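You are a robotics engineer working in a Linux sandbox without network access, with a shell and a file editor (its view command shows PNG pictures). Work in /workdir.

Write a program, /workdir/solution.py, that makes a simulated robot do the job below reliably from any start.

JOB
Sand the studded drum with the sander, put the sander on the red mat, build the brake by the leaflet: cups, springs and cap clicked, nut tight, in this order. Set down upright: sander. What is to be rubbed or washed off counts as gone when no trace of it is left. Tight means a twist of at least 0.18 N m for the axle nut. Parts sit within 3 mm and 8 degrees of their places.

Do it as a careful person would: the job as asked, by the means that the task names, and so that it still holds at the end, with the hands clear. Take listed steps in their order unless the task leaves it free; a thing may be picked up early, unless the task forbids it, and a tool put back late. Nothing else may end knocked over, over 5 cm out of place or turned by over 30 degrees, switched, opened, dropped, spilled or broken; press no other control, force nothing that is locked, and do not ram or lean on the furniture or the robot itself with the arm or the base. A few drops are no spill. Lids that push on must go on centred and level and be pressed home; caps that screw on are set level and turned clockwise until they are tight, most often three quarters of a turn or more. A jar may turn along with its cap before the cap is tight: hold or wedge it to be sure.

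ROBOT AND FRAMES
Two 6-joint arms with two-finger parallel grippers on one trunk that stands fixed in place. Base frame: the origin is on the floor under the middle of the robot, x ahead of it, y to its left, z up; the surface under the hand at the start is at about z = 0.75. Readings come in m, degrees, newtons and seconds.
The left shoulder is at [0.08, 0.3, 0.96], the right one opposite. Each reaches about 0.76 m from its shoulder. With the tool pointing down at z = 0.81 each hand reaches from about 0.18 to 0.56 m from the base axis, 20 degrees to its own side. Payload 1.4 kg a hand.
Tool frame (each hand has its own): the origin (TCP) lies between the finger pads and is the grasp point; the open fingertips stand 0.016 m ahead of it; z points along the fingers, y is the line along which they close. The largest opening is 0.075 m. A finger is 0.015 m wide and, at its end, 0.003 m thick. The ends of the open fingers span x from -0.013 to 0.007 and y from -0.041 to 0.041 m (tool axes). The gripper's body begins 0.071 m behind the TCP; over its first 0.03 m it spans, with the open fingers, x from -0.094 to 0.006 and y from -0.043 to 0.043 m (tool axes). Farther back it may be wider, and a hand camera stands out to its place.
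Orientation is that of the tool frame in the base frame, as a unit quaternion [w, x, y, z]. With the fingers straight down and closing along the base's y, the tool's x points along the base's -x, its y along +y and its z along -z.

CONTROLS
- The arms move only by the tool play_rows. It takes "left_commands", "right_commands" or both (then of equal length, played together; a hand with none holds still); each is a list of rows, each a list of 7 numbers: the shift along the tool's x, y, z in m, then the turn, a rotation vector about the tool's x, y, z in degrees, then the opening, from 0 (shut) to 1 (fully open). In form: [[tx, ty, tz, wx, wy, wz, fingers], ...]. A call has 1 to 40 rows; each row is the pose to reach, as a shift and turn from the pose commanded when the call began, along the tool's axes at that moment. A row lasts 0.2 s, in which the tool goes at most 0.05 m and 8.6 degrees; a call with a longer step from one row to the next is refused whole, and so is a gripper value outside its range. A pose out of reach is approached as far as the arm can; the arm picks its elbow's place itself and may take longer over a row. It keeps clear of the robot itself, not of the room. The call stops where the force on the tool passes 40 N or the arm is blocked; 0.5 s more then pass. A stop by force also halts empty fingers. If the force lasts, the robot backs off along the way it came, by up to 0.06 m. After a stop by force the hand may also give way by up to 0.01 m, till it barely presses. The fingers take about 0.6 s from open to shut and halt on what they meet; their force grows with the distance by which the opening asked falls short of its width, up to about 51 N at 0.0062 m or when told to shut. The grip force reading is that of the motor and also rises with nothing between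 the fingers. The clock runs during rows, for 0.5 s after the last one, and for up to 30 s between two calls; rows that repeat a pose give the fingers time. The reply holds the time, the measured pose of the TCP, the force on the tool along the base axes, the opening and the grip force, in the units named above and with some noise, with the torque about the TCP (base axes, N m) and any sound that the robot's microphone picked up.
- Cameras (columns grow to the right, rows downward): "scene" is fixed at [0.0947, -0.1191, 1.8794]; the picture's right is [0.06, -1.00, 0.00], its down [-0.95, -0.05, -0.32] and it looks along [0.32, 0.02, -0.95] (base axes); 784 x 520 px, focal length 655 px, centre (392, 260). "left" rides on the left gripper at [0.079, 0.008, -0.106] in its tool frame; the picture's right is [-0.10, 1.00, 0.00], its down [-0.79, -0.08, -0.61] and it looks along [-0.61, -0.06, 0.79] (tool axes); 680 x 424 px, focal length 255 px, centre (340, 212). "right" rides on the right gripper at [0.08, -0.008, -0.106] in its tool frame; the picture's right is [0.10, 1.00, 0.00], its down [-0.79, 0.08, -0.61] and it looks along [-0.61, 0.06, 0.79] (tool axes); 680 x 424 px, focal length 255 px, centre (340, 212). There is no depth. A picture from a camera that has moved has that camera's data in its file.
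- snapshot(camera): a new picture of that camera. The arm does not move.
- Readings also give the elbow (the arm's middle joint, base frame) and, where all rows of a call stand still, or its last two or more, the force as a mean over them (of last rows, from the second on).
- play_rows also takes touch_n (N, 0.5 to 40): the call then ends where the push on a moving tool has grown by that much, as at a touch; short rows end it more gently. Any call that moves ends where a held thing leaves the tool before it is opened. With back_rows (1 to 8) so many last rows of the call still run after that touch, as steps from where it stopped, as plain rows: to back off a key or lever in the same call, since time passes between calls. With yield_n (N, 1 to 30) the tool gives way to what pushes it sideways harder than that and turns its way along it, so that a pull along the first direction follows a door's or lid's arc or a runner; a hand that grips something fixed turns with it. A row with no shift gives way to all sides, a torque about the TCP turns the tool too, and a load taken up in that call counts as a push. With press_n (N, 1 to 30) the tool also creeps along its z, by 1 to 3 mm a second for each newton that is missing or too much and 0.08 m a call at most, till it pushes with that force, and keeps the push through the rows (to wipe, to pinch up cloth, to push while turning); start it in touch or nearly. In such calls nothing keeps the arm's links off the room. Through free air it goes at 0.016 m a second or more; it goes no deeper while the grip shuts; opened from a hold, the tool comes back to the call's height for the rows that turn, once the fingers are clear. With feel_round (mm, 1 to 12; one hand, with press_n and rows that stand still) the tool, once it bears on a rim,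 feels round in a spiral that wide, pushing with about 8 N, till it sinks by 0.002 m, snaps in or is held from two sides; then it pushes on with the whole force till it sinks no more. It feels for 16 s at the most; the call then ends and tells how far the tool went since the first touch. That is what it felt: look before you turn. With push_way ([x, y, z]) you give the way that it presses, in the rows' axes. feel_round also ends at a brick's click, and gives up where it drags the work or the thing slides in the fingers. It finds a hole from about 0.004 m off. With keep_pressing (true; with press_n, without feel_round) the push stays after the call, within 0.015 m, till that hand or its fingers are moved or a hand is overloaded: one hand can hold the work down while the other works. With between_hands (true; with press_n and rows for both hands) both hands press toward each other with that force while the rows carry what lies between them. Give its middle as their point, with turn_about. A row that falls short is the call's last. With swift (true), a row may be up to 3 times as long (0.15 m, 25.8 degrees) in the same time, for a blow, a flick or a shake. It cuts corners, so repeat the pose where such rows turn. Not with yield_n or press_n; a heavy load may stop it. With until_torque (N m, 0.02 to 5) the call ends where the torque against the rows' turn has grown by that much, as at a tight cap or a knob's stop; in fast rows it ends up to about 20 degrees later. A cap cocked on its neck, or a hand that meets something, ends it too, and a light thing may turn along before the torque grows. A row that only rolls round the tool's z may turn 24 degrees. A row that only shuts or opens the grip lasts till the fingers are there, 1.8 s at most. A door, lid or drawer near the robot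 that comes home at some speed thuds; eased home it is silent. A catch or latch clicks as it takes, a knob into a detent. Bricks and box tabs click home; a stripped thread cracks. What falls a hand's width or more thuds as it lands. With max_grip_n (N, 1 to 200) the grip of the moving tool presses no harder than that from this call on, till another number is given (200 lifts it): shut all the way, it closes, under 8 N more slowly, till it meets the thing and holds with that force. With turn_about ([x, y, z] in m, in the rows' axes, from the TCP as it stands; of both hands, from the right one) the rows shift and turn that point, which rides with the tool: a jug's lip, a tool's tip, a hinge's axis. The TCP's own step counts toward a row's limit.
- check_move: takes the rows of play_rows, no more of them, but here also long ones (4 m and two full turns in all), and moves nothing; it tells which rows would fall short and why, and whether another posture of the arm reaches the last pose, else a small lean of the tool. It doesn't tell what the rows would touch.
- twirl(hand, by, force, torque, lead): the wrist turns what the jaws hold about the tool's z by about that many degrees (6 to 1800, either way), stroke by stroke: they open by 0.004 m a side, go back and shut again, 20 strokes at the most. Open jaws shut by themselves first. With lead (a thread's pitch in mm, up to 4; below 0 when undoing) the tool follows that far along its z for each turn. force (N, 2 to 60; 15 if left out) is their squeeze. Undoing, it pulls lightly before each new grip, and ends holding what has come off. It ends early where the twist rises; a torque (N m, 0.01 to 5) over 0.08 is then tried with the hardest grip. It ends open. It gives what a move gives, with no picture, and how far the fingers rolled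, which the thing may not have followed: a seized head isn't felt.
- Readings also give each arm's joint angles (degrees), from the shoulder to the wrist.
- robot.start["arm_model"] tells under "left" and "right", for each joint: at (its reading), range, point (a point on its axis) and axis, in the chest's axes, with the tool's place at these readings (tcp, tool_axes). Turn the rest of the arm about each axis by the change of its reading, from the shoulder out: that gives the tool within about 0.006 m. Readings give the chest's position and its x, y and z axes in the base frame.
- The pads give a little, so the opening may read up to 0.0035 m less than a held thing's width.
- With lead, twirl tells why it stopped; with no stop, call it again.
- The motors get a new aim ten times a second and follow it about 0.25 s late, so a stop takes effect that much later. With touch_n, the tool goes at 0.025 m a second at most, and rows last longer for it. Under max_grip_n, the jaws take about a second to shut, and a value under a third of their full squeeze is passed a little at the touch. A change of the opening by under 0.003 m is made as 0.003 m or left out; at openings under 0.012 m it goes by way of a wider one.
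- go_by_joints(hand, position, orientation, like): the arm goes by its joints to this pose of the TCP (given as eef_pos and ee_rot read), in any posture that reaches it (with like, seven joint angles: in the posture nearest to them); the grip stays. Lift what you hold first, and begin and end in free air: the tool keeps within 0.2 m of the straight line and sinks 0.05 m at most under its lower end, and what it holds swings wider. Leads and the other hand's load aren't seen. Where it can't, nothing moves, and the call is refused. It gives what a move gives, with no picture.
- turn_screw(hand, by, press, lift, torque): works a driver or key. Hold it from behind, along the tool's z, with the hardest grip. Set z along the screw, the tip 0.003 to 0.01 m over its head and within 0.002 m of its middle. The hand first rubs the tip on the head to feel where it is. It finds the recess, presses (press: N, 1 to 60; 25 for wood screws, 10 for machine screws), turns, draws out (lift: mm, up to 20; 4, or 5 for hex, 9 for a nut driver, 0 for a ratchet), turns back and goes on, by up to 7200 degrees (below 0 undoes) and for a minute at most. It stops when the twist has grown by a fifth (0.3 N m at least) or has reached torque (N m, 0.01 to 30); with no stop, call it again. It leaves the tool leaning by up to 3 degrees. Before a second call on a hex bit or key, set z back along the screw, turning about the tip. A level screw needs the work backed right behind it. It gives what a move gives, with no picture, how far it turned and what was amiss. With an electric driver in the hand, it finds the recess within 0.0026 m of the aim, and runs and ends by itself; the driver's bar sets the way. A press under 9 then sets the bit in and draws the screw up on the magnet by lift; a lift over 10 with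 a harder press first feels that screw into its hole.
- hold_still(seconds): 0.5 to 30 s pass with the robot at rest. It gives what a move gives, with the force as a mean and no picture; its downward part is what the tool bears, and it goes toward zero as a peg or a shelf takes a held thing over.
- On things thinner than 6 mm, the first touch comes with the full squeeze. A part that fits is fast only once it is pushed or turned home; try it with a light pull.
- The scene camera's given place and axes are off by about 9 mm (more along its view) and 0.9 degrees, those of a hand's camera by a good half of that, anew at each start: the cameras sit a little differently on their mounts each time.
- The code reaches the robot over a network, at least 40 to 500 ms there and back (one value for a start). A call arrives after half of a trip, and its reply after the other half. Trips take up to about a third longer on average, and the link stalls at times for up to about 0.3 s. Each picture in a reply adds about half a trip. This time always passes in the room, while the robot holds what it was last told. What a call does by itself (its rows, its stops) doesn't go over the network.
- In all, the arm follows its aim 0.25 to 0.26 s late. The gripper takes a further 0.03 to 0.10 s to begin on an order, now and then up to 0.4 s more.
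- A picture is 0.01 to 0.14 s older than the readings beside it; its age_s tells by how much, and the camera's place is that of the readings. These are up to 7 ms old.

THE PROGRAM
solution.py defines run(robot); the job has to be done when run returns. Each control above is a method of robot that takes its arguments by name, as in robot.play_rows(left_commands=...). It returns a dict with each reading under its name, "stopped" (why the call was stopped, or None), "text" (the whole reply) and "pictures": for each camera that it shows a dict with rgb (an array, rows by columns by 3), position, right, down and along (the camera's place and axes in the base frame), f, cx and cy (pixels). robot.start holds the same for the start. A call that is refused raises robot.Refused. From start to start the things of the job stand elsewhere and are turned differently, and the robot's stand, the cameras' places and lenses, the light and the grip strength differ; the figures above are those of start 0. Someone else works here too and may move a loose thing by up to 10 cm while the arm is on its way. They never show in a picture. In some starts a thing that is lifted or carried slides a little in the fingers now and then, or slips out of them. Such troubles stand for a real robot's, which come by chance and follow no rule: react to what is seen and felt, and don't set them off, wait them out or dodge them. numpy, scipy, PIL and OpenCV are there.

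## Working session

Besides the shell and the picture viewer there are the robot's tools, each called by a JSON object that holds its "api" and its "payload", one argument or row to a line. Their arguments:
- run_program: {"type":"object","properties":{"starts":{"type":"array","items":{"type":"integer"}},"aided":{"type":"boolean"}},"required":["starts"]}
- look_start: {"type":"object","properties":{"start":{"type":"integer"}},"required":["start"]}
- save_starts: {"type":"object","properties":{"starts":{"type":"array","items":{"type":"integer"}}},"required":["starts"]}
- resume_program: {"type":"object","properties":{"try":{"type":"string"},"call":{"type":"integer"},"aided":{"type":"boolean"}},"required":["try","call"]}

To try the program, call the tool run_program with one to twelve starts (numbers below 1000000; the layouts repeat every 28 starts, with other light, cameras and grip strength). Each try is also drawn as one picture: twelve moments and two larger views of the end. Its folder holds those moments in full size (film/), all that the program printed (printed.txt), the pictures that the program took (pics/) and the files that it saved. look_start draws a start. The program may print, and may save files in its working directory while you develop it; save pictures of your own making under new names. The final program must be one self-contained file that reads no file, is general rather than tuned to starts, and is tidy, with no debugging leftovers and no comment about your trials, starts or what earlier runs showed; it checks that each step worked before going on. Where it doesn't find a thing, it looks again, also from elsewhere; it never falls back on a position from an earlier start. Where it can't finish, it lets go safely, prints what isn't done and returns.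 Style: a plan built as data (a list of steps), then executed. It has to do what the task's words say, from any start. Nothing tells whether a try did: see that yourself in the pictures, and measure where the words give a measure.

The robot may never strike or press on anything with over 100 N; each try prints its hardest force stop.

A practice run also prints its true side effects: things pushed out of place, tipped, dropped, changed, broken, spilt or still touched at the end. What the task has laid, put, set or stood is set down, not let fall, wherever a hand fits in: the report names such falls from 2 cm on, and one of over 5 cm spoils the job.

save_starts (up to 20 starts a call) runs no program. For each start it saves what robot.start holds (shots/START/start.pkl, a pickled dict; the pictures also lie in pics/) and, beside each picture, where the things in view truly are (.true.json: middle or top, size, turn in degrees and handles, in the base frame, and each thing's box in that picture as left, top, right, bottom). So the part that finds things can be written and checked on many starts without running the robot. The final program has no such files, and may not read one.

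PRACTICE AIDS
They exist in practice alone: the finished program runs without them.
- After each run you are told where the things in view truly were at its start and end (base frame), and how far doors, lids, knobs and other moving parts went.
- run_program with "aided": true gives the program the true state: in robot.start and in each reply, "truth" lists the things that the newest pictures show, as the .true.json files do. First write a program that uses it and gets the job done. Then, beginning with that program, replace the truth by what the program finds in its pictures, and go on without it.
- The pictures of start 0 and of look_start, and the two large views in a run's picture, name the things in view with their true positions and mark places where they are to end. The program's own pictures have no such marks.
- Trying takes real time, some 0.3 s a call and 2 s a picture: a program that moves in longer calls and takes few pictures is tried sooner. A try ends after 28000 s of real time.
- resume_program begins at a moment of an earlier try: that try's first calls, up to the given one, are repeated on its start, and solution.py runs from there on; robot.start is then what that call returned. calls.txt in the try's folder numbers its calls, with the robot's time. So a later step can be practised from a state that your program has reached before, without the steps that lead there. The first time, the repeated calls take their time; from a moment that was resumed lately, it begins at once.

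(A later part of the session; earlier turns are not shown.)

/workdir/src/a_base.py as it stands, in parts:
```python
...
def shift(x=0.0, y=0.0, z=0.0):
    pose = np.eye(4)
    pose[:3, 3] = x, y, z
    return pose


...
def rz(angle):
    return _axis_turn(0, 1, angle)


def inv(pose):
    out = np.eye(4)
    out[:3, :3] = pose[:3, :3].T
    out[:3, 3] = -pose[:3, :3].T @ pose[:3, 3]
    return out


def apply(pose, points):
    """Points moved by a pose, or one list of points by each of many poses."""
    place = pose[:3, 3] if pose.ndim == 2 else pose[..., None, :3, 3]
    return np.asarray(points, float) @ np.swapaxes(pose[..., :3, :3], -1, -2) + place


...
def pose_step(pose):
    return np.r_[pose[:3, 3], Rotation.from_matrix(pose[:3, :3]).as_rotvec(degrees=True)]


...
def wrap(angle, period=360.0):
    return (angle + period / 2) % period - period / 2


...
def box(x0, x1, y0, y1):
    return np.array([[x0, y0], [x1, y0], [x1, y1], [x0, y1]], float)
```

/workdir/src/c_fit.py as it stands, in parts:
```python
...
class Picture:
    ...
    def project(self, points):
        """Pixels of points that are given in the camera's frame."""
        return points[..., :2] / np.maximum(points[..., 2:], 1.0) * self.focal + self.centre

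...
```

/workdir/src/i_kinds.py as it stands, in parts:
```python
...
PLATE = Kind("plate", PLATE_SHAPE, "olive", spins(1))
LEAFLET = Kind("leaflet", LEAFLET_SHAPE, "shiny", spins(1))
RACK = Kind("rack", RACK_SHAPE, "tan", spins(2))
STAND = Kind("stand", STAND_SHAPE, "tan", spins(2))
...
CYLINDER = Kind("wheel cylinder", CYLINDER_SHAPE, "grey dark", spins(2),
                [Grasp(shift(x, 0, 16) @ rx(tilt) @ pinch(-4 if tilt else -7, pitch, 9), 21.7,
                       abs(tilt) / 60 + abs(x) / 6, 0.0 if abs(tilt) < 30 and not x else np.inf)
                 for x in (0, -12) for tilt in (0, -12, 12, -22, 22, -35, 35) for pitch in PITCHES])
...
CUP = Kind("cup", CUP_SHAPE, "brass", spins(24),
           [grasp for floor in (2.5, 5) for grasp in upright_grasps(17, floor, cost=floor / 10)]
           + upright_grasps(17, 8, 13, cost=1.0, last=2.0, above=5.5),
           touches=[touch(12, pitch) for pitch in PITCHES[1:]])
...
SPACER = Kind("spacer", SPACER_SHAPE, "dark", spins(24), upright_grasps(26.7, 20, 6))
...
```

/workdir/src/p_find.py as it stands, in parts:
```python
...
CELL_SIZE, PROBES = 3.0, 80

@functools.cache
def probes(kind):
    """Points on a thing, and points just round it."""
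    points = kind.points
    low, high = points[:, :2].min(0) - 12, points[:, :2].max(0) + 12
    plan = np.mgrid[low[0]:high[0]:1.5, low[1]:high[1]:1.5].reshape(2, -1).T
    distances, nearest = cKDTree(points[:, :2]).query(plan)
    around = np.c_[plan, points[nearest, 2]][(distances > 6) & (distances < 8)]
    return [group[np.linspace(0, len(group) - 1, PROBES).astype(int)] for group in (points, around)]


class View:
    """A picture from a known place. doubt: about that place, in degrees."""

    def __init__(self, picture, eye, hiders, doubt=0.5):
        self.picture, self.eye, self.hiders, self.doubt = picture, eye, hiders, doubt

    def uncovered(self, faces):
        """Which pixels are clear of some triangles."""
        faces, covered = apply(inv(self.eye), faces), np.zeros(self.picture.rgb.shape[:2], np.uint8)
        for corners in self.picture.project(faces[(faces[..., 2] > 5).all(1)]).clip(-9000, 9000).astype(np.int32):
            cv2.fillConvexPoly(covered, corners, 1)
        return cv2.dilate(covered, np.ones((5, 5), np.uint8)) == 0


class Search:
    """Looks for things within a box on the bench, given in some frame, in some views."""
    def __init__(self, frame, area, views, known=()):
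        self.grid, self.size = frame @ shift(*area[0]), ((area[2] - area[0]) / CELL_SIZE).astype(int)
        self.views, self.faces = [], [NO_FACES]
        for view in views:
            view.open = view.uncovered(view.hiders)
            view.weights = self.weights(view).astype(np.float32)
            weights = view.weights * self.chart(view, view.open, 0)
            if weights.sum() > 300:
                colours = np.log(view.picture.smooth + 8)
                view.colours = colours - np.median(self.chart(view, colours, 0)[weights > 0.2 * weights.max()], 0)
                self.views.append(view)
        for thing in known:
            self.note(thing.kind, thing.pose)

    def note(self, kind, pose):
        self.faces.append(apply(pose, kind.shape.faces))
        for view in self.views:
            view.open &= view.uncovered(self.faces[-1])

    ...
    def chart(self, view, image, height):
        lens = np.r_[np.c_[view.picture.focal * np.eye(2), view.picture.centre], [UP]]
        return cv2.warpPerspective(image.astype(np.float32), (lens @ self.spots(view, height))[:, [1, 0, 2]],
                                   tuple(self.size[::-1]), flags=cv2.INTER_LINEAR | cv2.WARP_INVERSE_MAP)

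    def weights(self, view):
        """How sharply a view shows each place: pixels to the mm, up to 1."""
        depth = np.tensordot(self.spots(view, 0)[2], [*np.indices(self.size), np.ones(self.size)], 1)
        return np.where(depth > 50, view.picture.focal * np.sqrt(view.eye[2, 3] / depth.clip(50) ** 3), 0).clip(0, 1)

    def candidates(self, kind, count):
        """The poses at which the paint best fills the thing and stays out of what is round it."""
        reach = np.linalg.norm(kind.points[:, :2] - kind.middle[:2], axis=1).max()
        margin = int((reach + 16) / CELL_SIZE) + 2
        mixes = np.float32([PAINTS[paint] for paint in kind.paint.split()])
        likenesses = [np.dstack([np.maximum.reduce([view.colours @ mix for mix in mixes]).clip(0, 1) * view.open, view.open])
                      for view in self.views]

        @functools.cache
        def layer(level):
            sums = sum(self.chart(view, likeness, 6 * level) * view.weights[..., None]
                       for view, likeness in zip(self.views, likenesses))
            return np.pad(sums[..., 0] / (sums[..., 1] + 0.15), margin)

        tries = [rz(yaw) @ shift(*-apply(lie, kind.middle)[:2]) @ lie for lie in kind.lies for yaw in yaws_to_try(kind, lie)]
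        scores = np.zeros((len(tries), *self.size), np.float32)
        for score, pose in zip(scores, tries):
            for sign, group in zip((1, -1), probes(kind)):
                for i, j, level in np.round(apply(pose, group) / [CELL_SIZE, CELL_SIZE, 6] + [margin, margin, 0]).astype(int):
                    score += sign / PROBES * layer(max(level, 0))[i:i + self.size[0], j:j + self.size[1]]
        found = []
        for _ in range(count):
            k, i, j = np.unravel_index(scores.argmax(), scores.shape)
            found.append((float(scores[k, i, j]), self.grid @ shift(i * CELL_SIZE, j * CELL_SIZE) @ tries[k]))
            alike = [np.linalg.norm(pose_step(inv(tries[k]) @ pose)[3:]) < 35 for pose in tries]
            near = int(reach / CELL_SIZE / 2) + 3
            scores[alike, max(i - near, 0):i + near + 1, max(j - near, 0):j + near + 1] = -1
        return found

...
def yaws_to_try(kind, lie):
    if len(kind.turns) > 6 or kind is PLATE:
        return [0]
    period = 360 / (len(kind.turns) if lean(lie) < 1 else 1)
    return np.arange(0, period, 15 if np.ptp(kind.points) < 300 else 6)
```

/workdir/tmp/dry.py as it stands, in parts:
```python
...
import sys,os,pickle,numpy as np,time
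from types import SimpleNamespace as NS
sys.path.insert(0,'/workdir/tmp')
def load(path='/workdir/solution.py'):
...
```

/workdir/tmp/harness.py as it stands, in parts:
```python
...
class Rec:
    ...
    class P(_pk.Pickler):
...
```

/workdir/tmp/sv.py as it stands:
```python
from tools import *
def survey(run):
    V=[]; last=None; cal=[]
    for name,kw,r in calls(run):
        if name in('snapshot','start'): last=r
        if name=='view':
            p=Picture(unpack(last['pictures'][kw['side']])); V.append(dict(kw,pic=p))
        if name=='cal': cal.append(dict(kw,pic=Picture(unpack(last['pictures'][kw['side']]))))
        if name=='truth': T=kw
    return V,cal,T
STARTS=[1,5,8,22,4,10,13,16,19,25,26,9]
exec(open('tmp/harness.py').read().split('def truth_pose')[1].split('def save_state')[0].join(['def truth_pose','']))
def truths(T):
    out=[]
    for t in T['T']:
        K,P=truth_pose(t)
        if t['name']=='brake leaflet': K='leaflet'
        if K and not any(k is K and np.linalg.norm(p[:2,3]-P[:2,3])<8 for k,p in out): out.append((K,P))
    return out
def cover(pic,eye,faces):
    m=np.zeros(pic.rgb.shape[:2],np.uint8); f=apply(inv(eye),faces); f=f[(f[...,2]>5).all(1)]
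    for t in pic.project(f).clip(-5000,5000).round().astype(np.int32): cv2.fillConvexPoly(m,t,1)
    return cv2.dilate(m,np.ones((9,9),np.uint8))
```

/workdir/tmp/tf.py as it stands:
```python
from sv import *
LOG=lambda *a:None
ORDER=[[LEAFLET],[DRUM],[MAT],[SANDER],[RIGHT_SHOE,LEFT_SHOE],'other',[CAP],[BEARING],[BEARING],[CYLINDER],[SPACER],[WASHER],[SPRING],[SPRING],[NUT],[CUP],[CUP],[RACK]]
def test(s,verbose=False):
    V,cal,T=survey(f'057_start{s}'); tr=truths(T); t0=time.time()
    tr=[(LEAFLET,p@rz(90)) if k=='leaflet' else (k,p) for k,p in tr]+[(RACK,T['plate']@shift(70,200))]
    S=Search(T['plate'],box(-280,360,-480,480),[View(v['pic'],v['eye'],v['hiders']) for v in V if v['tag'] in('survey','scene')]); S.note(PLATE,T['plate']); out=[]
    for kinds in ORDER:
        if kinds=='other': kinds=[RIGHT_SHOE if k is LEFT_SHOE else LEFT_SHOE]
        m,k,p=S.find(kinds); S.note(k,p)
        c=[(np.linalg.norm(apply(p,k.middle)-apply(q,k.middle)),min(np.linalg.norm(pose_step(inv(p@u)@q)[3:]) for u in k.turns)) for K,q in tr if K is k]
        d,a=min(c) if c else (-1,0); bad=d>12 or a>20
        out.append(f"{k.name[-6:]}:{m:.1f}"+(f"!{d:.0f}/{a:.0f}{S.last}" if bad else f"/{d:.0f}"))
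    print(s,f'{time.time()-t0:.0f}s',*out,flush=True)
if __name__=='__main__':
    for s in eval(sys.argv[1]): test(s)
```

```bash
cd /workdir && cat src/l_moves.py tmp/fitp.py tmp/run13.py
```

```text
# ---------------------------------------------------------------------------------------------
# Taking, setting down, fitting and pressing.
# ---------------------------------------------------------------------------------------------

GRIP_POINT = np.array([0.0, 0.0, 11.0])
RESTING = np.array([2.0, 2.0, 0.3, 0.1, 0.1, 3.0])


def grip(cell, thing, leg):
    hand, grasp = leg.hand, leg.grasp
    thing.base = thing.base @ inv(thing.pose) @ leg.source
    jaws = min(grasp.width + thing.kind.spare, FULL_OPENING)

    def at(back):
        return backed(thing.pose @ grasp.pose, back)

    cell.travel(hand, cell.room(hand).clear_of(at(0), 50), min(jaws + 20, FULL_OPENING))
    if not cell.look(hand, [thing], 24):
        raise Failed(f"the {thing.kind.name} is not where it was")
    hand.go(at(24), 12, jaws)
    cell.look(hand, [thing])
    hand.settle(at(22), GRIP_POINT, (2.0, 4), 3)
    hand.go(at(0), 6)
    hand.settle(at(0), GRIP_POINT, (1.8, 1.2))
    if finger_height(at(0), jaws) < 2:
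        hand.bears, hand.push = GRIP_POINT, -3 * UP
        hand.follow([hand.joints_for(shift(z=-2) @ at(0))] * 2)
    hand.play([hand.aim], 0)
    off, hand.push = pose_step(inv(hand.pose) @ at(0)), np.zeros(3)
    LOG("took", thing.kind.name, hand.side, "off", off, "opening", hand.opening, hand.force)
    if not -5 < hand.opening - grasp.width < 3:
        raise Failed(f"the {thing.kind.name} is not in the hand")
    hand.held, hand.grasp = thing, grasp
    pivot = shift(*GRIP_POINT) @ ry(angle_of(*(way_back(hand.pose) @ hand.pose[:3, :3])[[2, 0]]))
    thing.put(step_pose(off * [1, 0, 1, 0, 1, 0]) @ inv(grasp.pose), [1.5, 0.6, 1.5, 3.0, 3.0, 1.5], hand, pivot)


def take(cell, thing, leg):
    hand = leg.hand
    grip(cell, thing, leg)
    hand.weight, hand.bears = thing.kind.weight, apply(thing.base, thing.kind.middle)
    hand.go(cell.room(hand).raised(hand.pose, hand.pose[2, 3] + 35), 12)
    cell.look(hand, [thing])


def let_go(hand, spare):
    hand.weight, hand.push = 0.0, np.zeros(3)
    hand.follow([hand.joints])
    hand.play([hand.aim], hand.opening + spare)
    hand.held = hand.grasp = None


def tool_for(hand, pose):
    """The pose of the tool at which what it holds is at a pose."""
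    return pose @ inv(hand.held.pose) @ hand.pose


def set_down(cell, hand, pose):
    thing = hand.held
    cell.travel(hand, tool_for(hand, shift(z=25) @ pose))
    cell.look(hand, [thing])
    hand.go(tool_for(hand, shift(z=5) @ pose), 8)
    hand.settle(tool_for(hand, shift(z=4) @ pose), GRIP_POINT, (2, 2), 3)
    hand.push = -1.5 * UP
    hand.go(tool_for(hand, shift(z=-1) @ pose), 3)
    miss = (thing.pose - pose)[:3, 3]
    LOG("down", miss, hand.force)
    let_go(hand, thing.kind.spare)
    thing.put(shift(*miss[:2]) @ pose, RESTING)
    hand.go(cell.room(hand).clear_of(hand.pose, 35), 12)
    cell.look(hand, [thing], 16)


def fetch(cell, thing, goals):
    """Takes a thing so that it can be brought to one of some poses; gives that last leg."""
    for _ in range(10):
        leg = route(cell, thing, goals)
        if leg.hand.held is not thing:
            take(cell, thing, leg)
        elif leg.final:
            return leg
        else:
            set_down(cell, leg.hand, leg.target)
    raise Failed(f"no good hold on the {thing.kind.name}")


@dataclass
class Seat:
    """Where a part belongs, in the plate's frame."""
    kind: Kind
    poses: np.ndarray
    entry: float          # how far above that it meets its mate
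    clear: float = 20.0   # from how much higher it has to come straight down
    point: tuple = (0, 0, 0)   # the point of it that is steered
    slack: float = 2.3    # how far above it may stop


class Insertion:
    """Lowers a held thing to a depth above a pose on the plate."""

    def __init__(self, cell, thing, seat, goal, depth=0.0):
        self.cell, self.thing, self.hand, self.seat, self.goal, self.depth = cell, thing, thing.holder, seat, goal, depth
        self.point = apply(goal, seat.point)

    def at(self, height, aside=(0, 0), tilt=(0, 0)):
        moved = shift(*self.point + [*aside, height]) @ turn([*tilt, 0]) @ shift(*-self.point)
        return tool_for(self.hand, self.cell.plate.pose @ moved @ self.goal)

    @property
    def off(self):
        return apply(inv(self.cell.plate.pose) @ self.thing.pose, self.seat.point) - self.point

    @property
    def down(self):
        return self.off[2] < self.depth + self.seat.slack

    def look(self):
        self.cell.look(self.hand, [*self.cell.marks, self.thing])

    def hover(self, height, aside, tolerance, tries):
        point = apply(inv(self.hand.pose) @ self.thing.pose, self.seat.point)
        self.hand.settle(self.at(height, aside), point, tolerance, tries)

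    def sink(self, aside, force=3.0, step=8.0):
        """Goes down by a short stretch; a hard push is let up again at once. Tells how far it got."""
        hand, before, aims = self.hand, self.off[2], []
        hand.bears = apply(inv(hand.pose) @ self.thing.pose, self.thing.kind.middle)
        strengths = (force, force, force, 3, 3) if force > 3 else (3,) * 4 if hand.push.any() else (0, 0, 1.5, 3, 3)
        for share, strength in zip((0.4, 0.75, 1, 1, 1), strengths):
            hand.push = -strength * UP
            aims += hand.lead([hand.joints_for(self.at(max(before - share * step, self.depth - 2), aside))])
        trouble = hand.play(aims, swift=force > 3)
        LOG("sink", np.array(aside), force, self.off, pose_step(inv(self.cell.plate.pose) @ self.thing.pose @ inv(self.goal))[3:], hand.force, TT(self.thing), (trouble or "")[:40])
        return before - self.off[2]

    def approach(self):
        """Comes over the entry; gives the doubt that is left about its place, which is widest along the line of sight."""
        height = self.seat.entry + self.seat.clear
        self.cell.travel(self.hand, self.at(height))
        self.look()
        self.hover(height, (0, 0), (2, 4), 2)
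        sight = unit((inv(self.cell.plate.pose) @ self.hand.eye)[:2, 3] - self.point[:2])
        return np.array([sight / 2.0, [sight[1] / 1.1, -sight[0] / 1.1]])

    def rise(self, height, aside):
        self.hand.push = np.zeros(3)
        self.hand.go(self.at(height, aside), 8)

    def enter(self):
        """Taps about the entry, at the likeliest places first, till the thing goes in."""
        entry, asides = self.seat.entry, np.mgrid[-6:6.1:0.5, -6:6.1:0.5].reshape(2, -1).T
        chances = np.exp(-0.5 * np.square(asides @ self.approach().T).sum(1))
        for attempt in range(24):
            aside = asides[chances.argmax()]
            self.rise(entry + 5, aside)
            if attempt % 4 == 0:
                self.look()
            self.hover(entry + 3.5, aside, (0.8, 2.5), 4)
            while self.sink(aside) > 2 and not self.down and self.off[2] > entry - 4:
                pass
            if self.down or self.off[2] < entry - 4:
                return
            chances *= 1 - 0.7 * np.exp(-np.square(asides - self.off[:2]).sum(1) / 1.2)
        raise Failed(f"the {self.thing.kind.name} does not go in")

    def slide(self):
        """Follows the mate down, pushing as hard as the fit asks."""
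        force, moved_at = 3.0, 3.0
        while force < 36:
            gain = self.sink(self.off[:2] * 0.6, force, 12.0)
            if gain > 1.5:
                moved_at = force
            if gain < 5:
                if self.off[2] < self.depth + 7 and gain <= 1.5 and force > moved_at:
                    self.look()
                    if self.down:
                        return
                force += 3
        raise Failed(f"the {self.thing.kind.name} is stuck")

    def run(self):
        self.enter()
        if not self.down:
            self.slide()


def stiff_way(side, joints, point, most=10.0):
    """The way to push down on a point: leaning towards the line from the wrist, which would give way otherwise."""
    line = point - link_poses(side, joints)[3][:3, 3]
    slant = np.radians(min(angle_of(-line[2], np.hypot(*line[:2])), most))
    return unit(line * [1, 1, 0]) * np.sin(slant) - UP * np.cos(slant)


def bear_down(hand, forces):
    """Pushes down and lets up again, ever harder; tells whether something clicked."""
    start = hand.pose
    way = stiff_way(hand.side, hand.joints, apply(forward(hand.side, hand.joints), hand.bears))
    for force in forces:
        sunk = min(apply(hand.pose, hand.bears)[2] - apply(start, hand.bears)[2], 0)
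        joints, aims = hand.joints_for(shift(z=sunk) @ start), []
        for strength in (6, 6, force, force, force, force, 3):
            hand.push = strength * way
            aims += hand.lead([joints])
        trouble = hand.play(aims, swift=True)
        LOG("bear", force, (trouble or "")[:60], hand.force, apply(hand.pose, hand.bears) - apply(start, hand.bears))
        if hand.reply.get("heard") or trouble:
            break
    clicked = hand.reply.get("heard") == "snap"
    hand.push = np.zeros(3)
    hand.follow([hand.joints] * 2)
    return clicked


def press(cell, thing, forces):
    """Presses a thing home with the fingertips; tells whether it clicked."""
    rooms = {hand: cell.room(hand, [thing]) for hand in cell.hands}
    pairs = [(hand, touch) for hand in cell.hands for touch in thing.kind.touches]
    places = thing.pose @ thing.kind.turns
    holds = Holds(rooms, pairs, places[None], 0, [touch.cost + hand.parked / 2 for hand, touch in pairs])
    while not holds.check(0, holds.best[0].argmin()):
        pass
    pair = holds.best[0].argmin()
    if holds.best[0, pair] == np.inf:
        raise Failed(f"no way to press the {thing.kind.name}")
    (hand, touch), turned = pairs[pair], thing.kind.turns[holds.turn(0, pair)]
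    LOG("press", holds.best[0, pair], hand.side, lean(touch.pose), heading(touch.pose[:3, 2]))

    def at(height):
        return shift(z=height) @ thing.pose @ turned @ touch.pose

    cell.travel(hand, at(20), touch.width)
    cell.look(hand, [*cell.marks, thing])
    hand.go(at(5), 8)
    cell.look(hand, [*cell.marks, thing])
    hand.settle(at(4), TIP_EDGE, (0.9, 2))
    hand.bears, hand.push = TIP_EDGE, -2.5 * UP
    hand.follow([hand.joints_for(at(height)) for height in (2, 0, -1, -1)])
    LOG("on", apply(inv(thing.pose) @ hand.pose, TIP_EDGE))
    clicked = bear_down(hand, forces)
    hand.go(cell.room(hand).clear_of(hand.pose, 35), 12)
    hand.sync()
    return clicked
Z=SHOE_WEB; R24=spins(24)
SEATS=dict(cap=Seat(CAP,shift(z=133)@R24,6,35),cyl=Seat(CYLINDER,shift(POCKET,0,DECK)@rz([90,-90]),4.2),rshoe=Seat(RIGHT_SHOE,shift(z=Z)[None],11,point=(0,-56.4,0)),lshoe=Seat(LEFT_SHOE,shift(z=Z)[None],11,point=(0,56.4,0)),
 rcup=Seat(CUP,shift(HOLD_DOWN[0],-HOLD_DOWN[1],Z+2.1)@R24,8.3,slack=4),lcup=Seat(CUP,shift(*HOLD_DOWN,Z+2.1)@R24,8.3,slack=4),
 fspring=Seat(SPRING,shift(37,0,Z+7.3)@rz([90,-90]),7.5,point=(0,0,-13),slack=4),nspring=Seat(SPRING,shift(-37,0,Z+7.3)@rz([90,-90]),7.5,point=(0,0,-13),slack=4),
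 bear1=Seat(BEARING,shift(z=COLLAR_TOP)@R24,SHOULDER_TOP-COLLAR_TOP,32),spacer=Seat(SPACER,shift(z=COLLAR_TOP+12)@R24,SHOULDER_TOP-COLLAR_TOP-12,32),
 drum=Seat(DRUM,shift(z=DRUM_FOOT)@R24,44,85,(0,0,40)),bear2=Seat(BEARING,shift(z=127)@R24,11.5,32),washer=Seat(WASHER,shift(z=139)@R24,17.4,15))
def fit_part(cell,name,stop=False):
    seat=SEATS[name]; K=seat.kind; P=cell.plate; th=min((t for t in cell.things if t.kind is K and t.holder is not P),key=lambda t:(t.holder is None,t.pose[0,3]))
    leg=fetch(cell,th,P.pose@seat.poses); h=leg.hand; goal=inv(P.pose)@leg.target; above=leg.grasp.above
    LOG('grasp',pose_step(leg.grasp.pose),lean(h.pose),h.force); save_state(cell,K.name+' held')
    if stop: return th,h,goal
    Insertion(cell,th,seat,goal,above).run(); done=not K.touches
    if not done and not above and np.hypot(*apply(leg.grasp.pose,GRIP_POINT)[:2])<9: done=bear_down(h,(14,20,25))
    let_go(h,5); th.put(goal,[1,1,1,1,1,1] if K is not SPRING else [1.5,2,.7,6,1,2],P)
    h.go(cell.room(h).clear_of(h.pose,40),12); h.sync(); cell.look(h,[P,th]); LOG('end',pose_step(inv(P.pose@goal)@th.pose))
    if not done: press(cell,th)
    save_state(cell,K.name); return th
def resume(robot,run,n):
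    robot=start_dev(robot); _DBG['n']=n; return load_state(robot,glob.glob(f'/workdir/runs/{run}*/state_{n}.pkl')[0])
import glob
def fit2(cell,name,clicks=False):
    seat=SEATS[name]; K=seat.kind; P=cell.plate; th=min((t for t in cell.things if t.kind is K and t.holder is not P),key=lambda t:(t.holder is None,t.pose[0,3]))
    leg=fetch(cell,th,P.pose@seat.poses); h=leg.hand; goal=inv(P.pose)@leg.target; above=leg.grasp.above
    LOG('grasp',pose_step(leg.grasp.pose),lean(h.pose),h.force); save_state(cell,K.name+' held')
    Insertion(cell,th,seat,goal,above).run()
    if clicks: bear_down(h,(10,15,20,25))
    z=max((inv(P.pose@goal)@th.pose)[2,3],0) if clicks else 0
    let_go(h,8); th.put(shift(z=z)@goal,[1,1,2,2,2,1],P)
    h.go(cell.room(h).clear_of(h.pose,40),12); h.sync(); cell.look(h,[*cell.marks,th]); LOG('end',pose_step(inv(P.pose@goal)@th.pose),TT(th))
    save_state(cell,K.name)
    return th,h,goal
def run(robot):
    cell=resume(robot,'054',994)
    try:
        P=cell.plate; N=next(t for t in cell.things if t.kind is NUT)
        tighten(cell,N); LOG(pose_step(inv(P.pose)@N.pose),TT(N)); save_state(cell,'tight')
        SEATS['cap']=Seat(CAP,shift(z=131.5)@R24,8,35)
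        th,h,goal=fit2(cell,'cap',True)
        press(cell,th,(14,20,25,30,35)); cell.look(h,[*cell.marks,th]); LOG('end',pose_step(inv(P.pose@goal)@th.pose),TT(th))
    except Exception: LOG(_tb.format_exc()[-400:])
```

```bash
cd /workdir && tmp/e <<'E'
cut('src/p_find.py','def probes(','class View','''def probes(kind, lie):
    """Points on a lying thing, and points just round it."""
    points = apply(lying(kind, lie), kind.points)
    low, high = points[:, :2].min(0) - 12, points[:, :2].max(0) + 12
    plan = np.mgrid[low[0]:high[0]:1.5, low[1]:high[1]:1.5].reshape(2, -1).T
    distances, nearest = cKDTree(points[:, :2]).query(plan)
    around = np.c_[plan, points[nearest, 2]][(distances > 6) & (distances < 8)]
    return [group[np.linspace(0, len(group) - 1, PROBES).astype(int)] for group in (points, around)]


def lying(kind, lie):
    """A thing's pose with its middle over the origin; lie 0 is on the bench, 1 on a fixture."""
    return shift(*-apply(kind.lies[lie], kind.middle)[:2]) @ kind.lies[lie]


''')
cut('src/p_find.py','        @functools.cache\n        def layer','        found = []','''        @functools.cache
        def layer(level):
            sums = sum(self.chart(view, likeness, 6 * level) * view.weights[..., None]
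                       for view, likeness in zip(self.views, likenesses))
            patches = cv2.morphologyEx(sums[..., 0] / (sums[..., 1] + 0.15), cv2.MORPH_TOPHAT, np.ones((2 * margin - 7,) * 2))
            return np.pad(patches, margin)

        tries = [(lie, yaw) for lie in range(len(kind.lies)) for yaw in yaws_to_try(kind, kind.lies[lie])]
        scores = np.zeros((len(tries), *self.size), np.float32)
        for score, (lie, yaw) in zip(scores, tries):
            for sign, group in zip((1, -1), probes(kind, lie)):
                for i, j, level in np.round(apply(rz(yaw), group) / [CELL_SIZE, CELL_SIZE, 6] + [margin, margin, 0]).astype(int):
                    score += sign / PROBES * layer(level)[i:i + self.size[0], j:j + self.size[1]]
            score *= self.fixtures == lie
''')
cut('src/p_find.py','            found.append((float','            near = int(','''            lie, yaw = tries[k]
            found.append((float(scores[k, i, j]), self.grid @ shift(i * CELL_SIZE, j * CELL_SIZE) @ rz(yaw) @ lying(kind, lie)))
            alike = [abs(wrap(angle - yaw)) < 35 for _, angle in tries]
''')
sub('src/p_find.py','''        for thing in known:
            self.note(thing.kind, thing.pose)
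''','''        self.fixtures = np.zeros(self.size, np.uint8)
        for thing in known:
            if thing.kind in (RACK, STAND):
                plan = apply(inv(self.grid) @ thing.pose, thing.kind.points)[:, 1::-1] / CELL_SIZE
                cv2.fillConvexPoly(self.fixtures, cv2.convexHull(plan.astype(np.int32)), 1)
            else:
                self.note(thing.kind, thing.pose)
''')
sub('tmp/tf.py',"S=Search(T['plate'],box(-280,360,-480,480),[View(v['pic'],v['eye'],v['hiders']) for v in V if v['tag'] in('survey','scene')]); S.note(PLATE,T['plate']); out=[]","P=T['plate']; S=Search(P,box(-320,360,-500,520),[View(v['pic'],v['eye'],v['hiders']) for v in V if v['tag'] in('survey','scene')],[NS(kind=PLATE,pose=P),NS(kind=RACK,pose=P@shift(70,200)),NS(kind=STAND,pose=P@shift(-180,-35))]); out=[]")
sub('tmp/tf.py',",[RACK]]","]")
sub('tmp/tf.py',"LOG=lambda","from types import SimpleNamespace as NS\nLOG=lambda")
sub('tmp/tf.py',"        c=[(np","        if k is LEAFLET: out.append(str(pose_step(inv(P)@p)[[0,1,5]].round()))\n        c=[(np")
E
export OMP_NUM_THREADS=1; (python tmp/tf.py "[13,1,5,16,19,25]" & python tmp/tf.py "[8,10,26,9]"; wait)
```

```text
8 9s [282. -81.   5.] eaflet:2.0/2 drum:1.5/2 ed mat:2.4/2 sander:1.9/3 t shoe:1.9/5 t shoe:1.7/7 cap:1.7/6 earing:2.1/3 earing:2.1/3 linder:1.2!637/56[(0.49, 0.35), (0.47, 0.35), (0.45, 0.35)] spacer:1.0!344/2[(0.25, 0.38), (0.17, 0.37), (0.21, 0.31)] washer:2.3/3 spring:2.1/3 spring:2.0/2 nut:1.8/1 cup:2.3/4 cup:1.9/5
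13 9s [279.   3.   3.] eaflet:2.0/-1 drum:1.6/1 ed mat:2.4/2 sander:2.0/2 t shoe:1.8/3 t shoe:1.7/2 cap:1.8/1 earing:2.2/1 earing:2.0/2 linder:1.7/1 spacer:1.7/2 washer:2.2/0 spring:2.1/3 spring:2.1/2 nut:2.0/0 cup:1.8/1 cup:1.5/2
10 8s [ 291. -136.    4.] eaflet:2.0/-1 drum:1.5/10 ed mat:2.4/8 sander:1.9/8 t shoe:1.7/10 t shoe:1.6/9 cap:1.8/7 earing:2.2/7 earing:1.7!15/5[(0.33, 0.67), (0.42, 0.1), (0.3, 0.15)] linder:0.9!514/87[(0.41, 0.23), (0.48, 0.15), (0.37, 0.2)] spacer:1.9/8 washer:2.3/8 spring:2.1/11 spring:2.0/12 nut:1.9/7 cup:2.3/9 cup:1.0!238/5[(0.12, 0.45), (0.13, 0.16), (0.13, 0.13)]
1 9s [274.  10.  -2.] eaflet:1.2/-1 drum:1.6/3 ed mat:2.4/3 sander:1.9/3 t shoe:1.6/4 t shoe:1.5/11 cap:1.8/2 earing:2.1/0 earing:2.0/1 linder:1.7/2 spacer:1.9/2 washer:2.2/2 spring:2.2/5 spring:1.9/9 nut:1.9/2 cup:1.9/1 cup:1.8/0
26 8s [272. -19.   3.] eaflet:2.1/-1 drum:1.7/1 ed mat:2.4/4 sander:1.9/3 t shoe:1.9/3 t shoe:1.7/5 cap:1.8/3 earing:2.1/1 earing:2.0/2 linder:1.2!419/20[(0.4, 0.4), (0.32, 0.41), (0.39, 0.37)] spacer:0.8!420/3[(0.14, 0.3), (0.12, 0.31), (0.16, 0.28)] washer:2.2/0 spring:2.1/7 spring:2.0/1 nut:1.9/1 cup:1.8/2 cup:1.5/2
5 8s [274.  20.  -0.] eaflet:2.0/-1 drum:1.7/4 ed mat:2.4/5 sander:1.9/4 t shoe:1.6/3 t shoe:1.6/1 cap:1.9/1 earing:2.1/2 earing:2.0/1 linder:1.7/1 spacer:1.9/0 washer:2.2/1 spring:1.9/5 spring:1.8/7 nut:1.9/3 cup:2.1/2 cup:2.0/1
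9 8s [305. -30.   5.] eaflet:1.9/-1 drum:1.1!1/38[(0.26, 0.4), (0.26, 0.22), (0.22, 0.15)] ed mat:2.4/3 sander:1.9/2 t shoe:1.9/4 t shoe:1.7/6 cap:1.8/4 earing:2.0/2 earing:1.9/4 linder:1.1!484/24[(0.39, 0.34), (0.32, 0.34), (0.32, 0.33)] spacer:0.6!421/6[(0.17, 0.23), (0.15, 0.23), (0.14, 0.19)] washer:2.3/3 spring:2.2/2 spring:2.1/2 nut:1.9/2 cup:2.0/3 cup:1.8/4
16 7s [272. -50.  -3.] eaflet:2.0/-1 drum:1.4/1 ed mat:2.4/1 sander:1.7/1 t shoe:1.7/2 t shoe:1.7/2 cap:1.8/4 earing:2.1/2 earing:2.1/2 linder:1.2!484/3[(0.36, 0.43), (0.34, 0.42), (0.31, 0.37)] spacer:1.8/2 washer:2.1/1 spring:2.2/3 spring:1.9/4 nut:1.5/0 cup:2.2/1 cup:1.8/2
19 7s [ 261. -106.  -13.] eaflet:2.0/-1 drum:1.5/3 ed mat:2.4/2 sander:1.8/3 t shoe:1.6/3 t shoe:1.2/5 cap:1.7/4 earing:2.1/2 earing:2.0/3 linder:1.5/4 spacer:1.4/3 washer:2.2/2 spring:1.9/3 spring:1.9/5 nut:1.7/2 cup:1.9/3 cup:1.8/3
25 8s [ 269. -138.   -7.] eaflet:1.6/-1 drum:1.4/5 ed mat:2.3/5 sander:1.9/7 t shoe:1.7/7 t shoe:1.7/6 cap:1.7/7 earing:2.1/5 earing:2.1/5 linder:1.4!378/72[(0.48, 0.47), (0.47, 0.45), (0.37, 0.47)] spacer:1.6/7 washer:2.2/6 spring:2.0/3 spring:1.9/3 nut:1.9/5 cup:2.2/4 cup:2.0/5
```

```bash
cd /workdir && tmp/e <<'E'
from sv import *
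ims=[]
for s in [8,9,10,16,26,25]:
    V,cal,T=survey(f'057_start{s}'); tr=truths(T); P=T['plate']
    print(s,P[:2,3].round(),[(k.name,p[:2,3].round().tolist(),(inv(P)@p)[:2,3].round().tolist()) for k,p in tr if k in (CYLINDER,SPACER) or k is CUP and s==10])
    v=[v for v in V if v['tag']=='scene'][0]; im=np.ascontiguousarray(v['pic'].rgb[...,::-1])
    for k,p in tr:
        if k in (CYLINDER,SPACER): cv2.circle(im,tuple(v['pic'].project(apply(inv(v['eye'])@p,k.middle)).astype(int).tolist()),22,(0,255,0),1)
    ims.append(cv2.resize(im,(520,345),interpolation=cv2.INTER_AREA))
cv2.imwrite('tmp/m1.png',np.vstack([np.hstack(ims[:3]),np.hstack(ims[3:])]))
E
```

```text
8 [494.  22.] [('wheel cylinder', [772.0, 255.0], [278.0, 232.0]), ('spacer', [340.0, -209.0], [-155.0, -231.0])]
9 [494.  20.] [('wheel cylinder', [757.0, 262.0], [263.0, 242.0]), ('spacer', [280.0, 307.0], [-214.0, 287.0])]
10 [504.  70.] [('wheel cylinder', [637.0, 170.0], [133.0, 100.0]), ('spacer', [368.0, 263.0], [-136.0, 193.0]), ('cup', [379.0, 309.0], [-125.0, 239.0]), ('cup', [296.0, 309.0], [-208.0, 239.0])]
16 [546.  72.] [('wheel cylinder', [790.0, 369.0], [244.0, 297.0]), ('spacer', [505.0, 200.0], [-41.0, 128.0])]
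26 [547.  21.] [('wheel cylinder', [781.0, 299.0], [235.0, 277.0]), ('spacer', [361.0, 324.0], [-185.0, 303.0])]
25 [540. 172.] [('wheel cylinder', [336.0, 418.0], [-205.0, 245.0]), ('spacer', [685.0, 248.0], [144.0, 76.0])]
```

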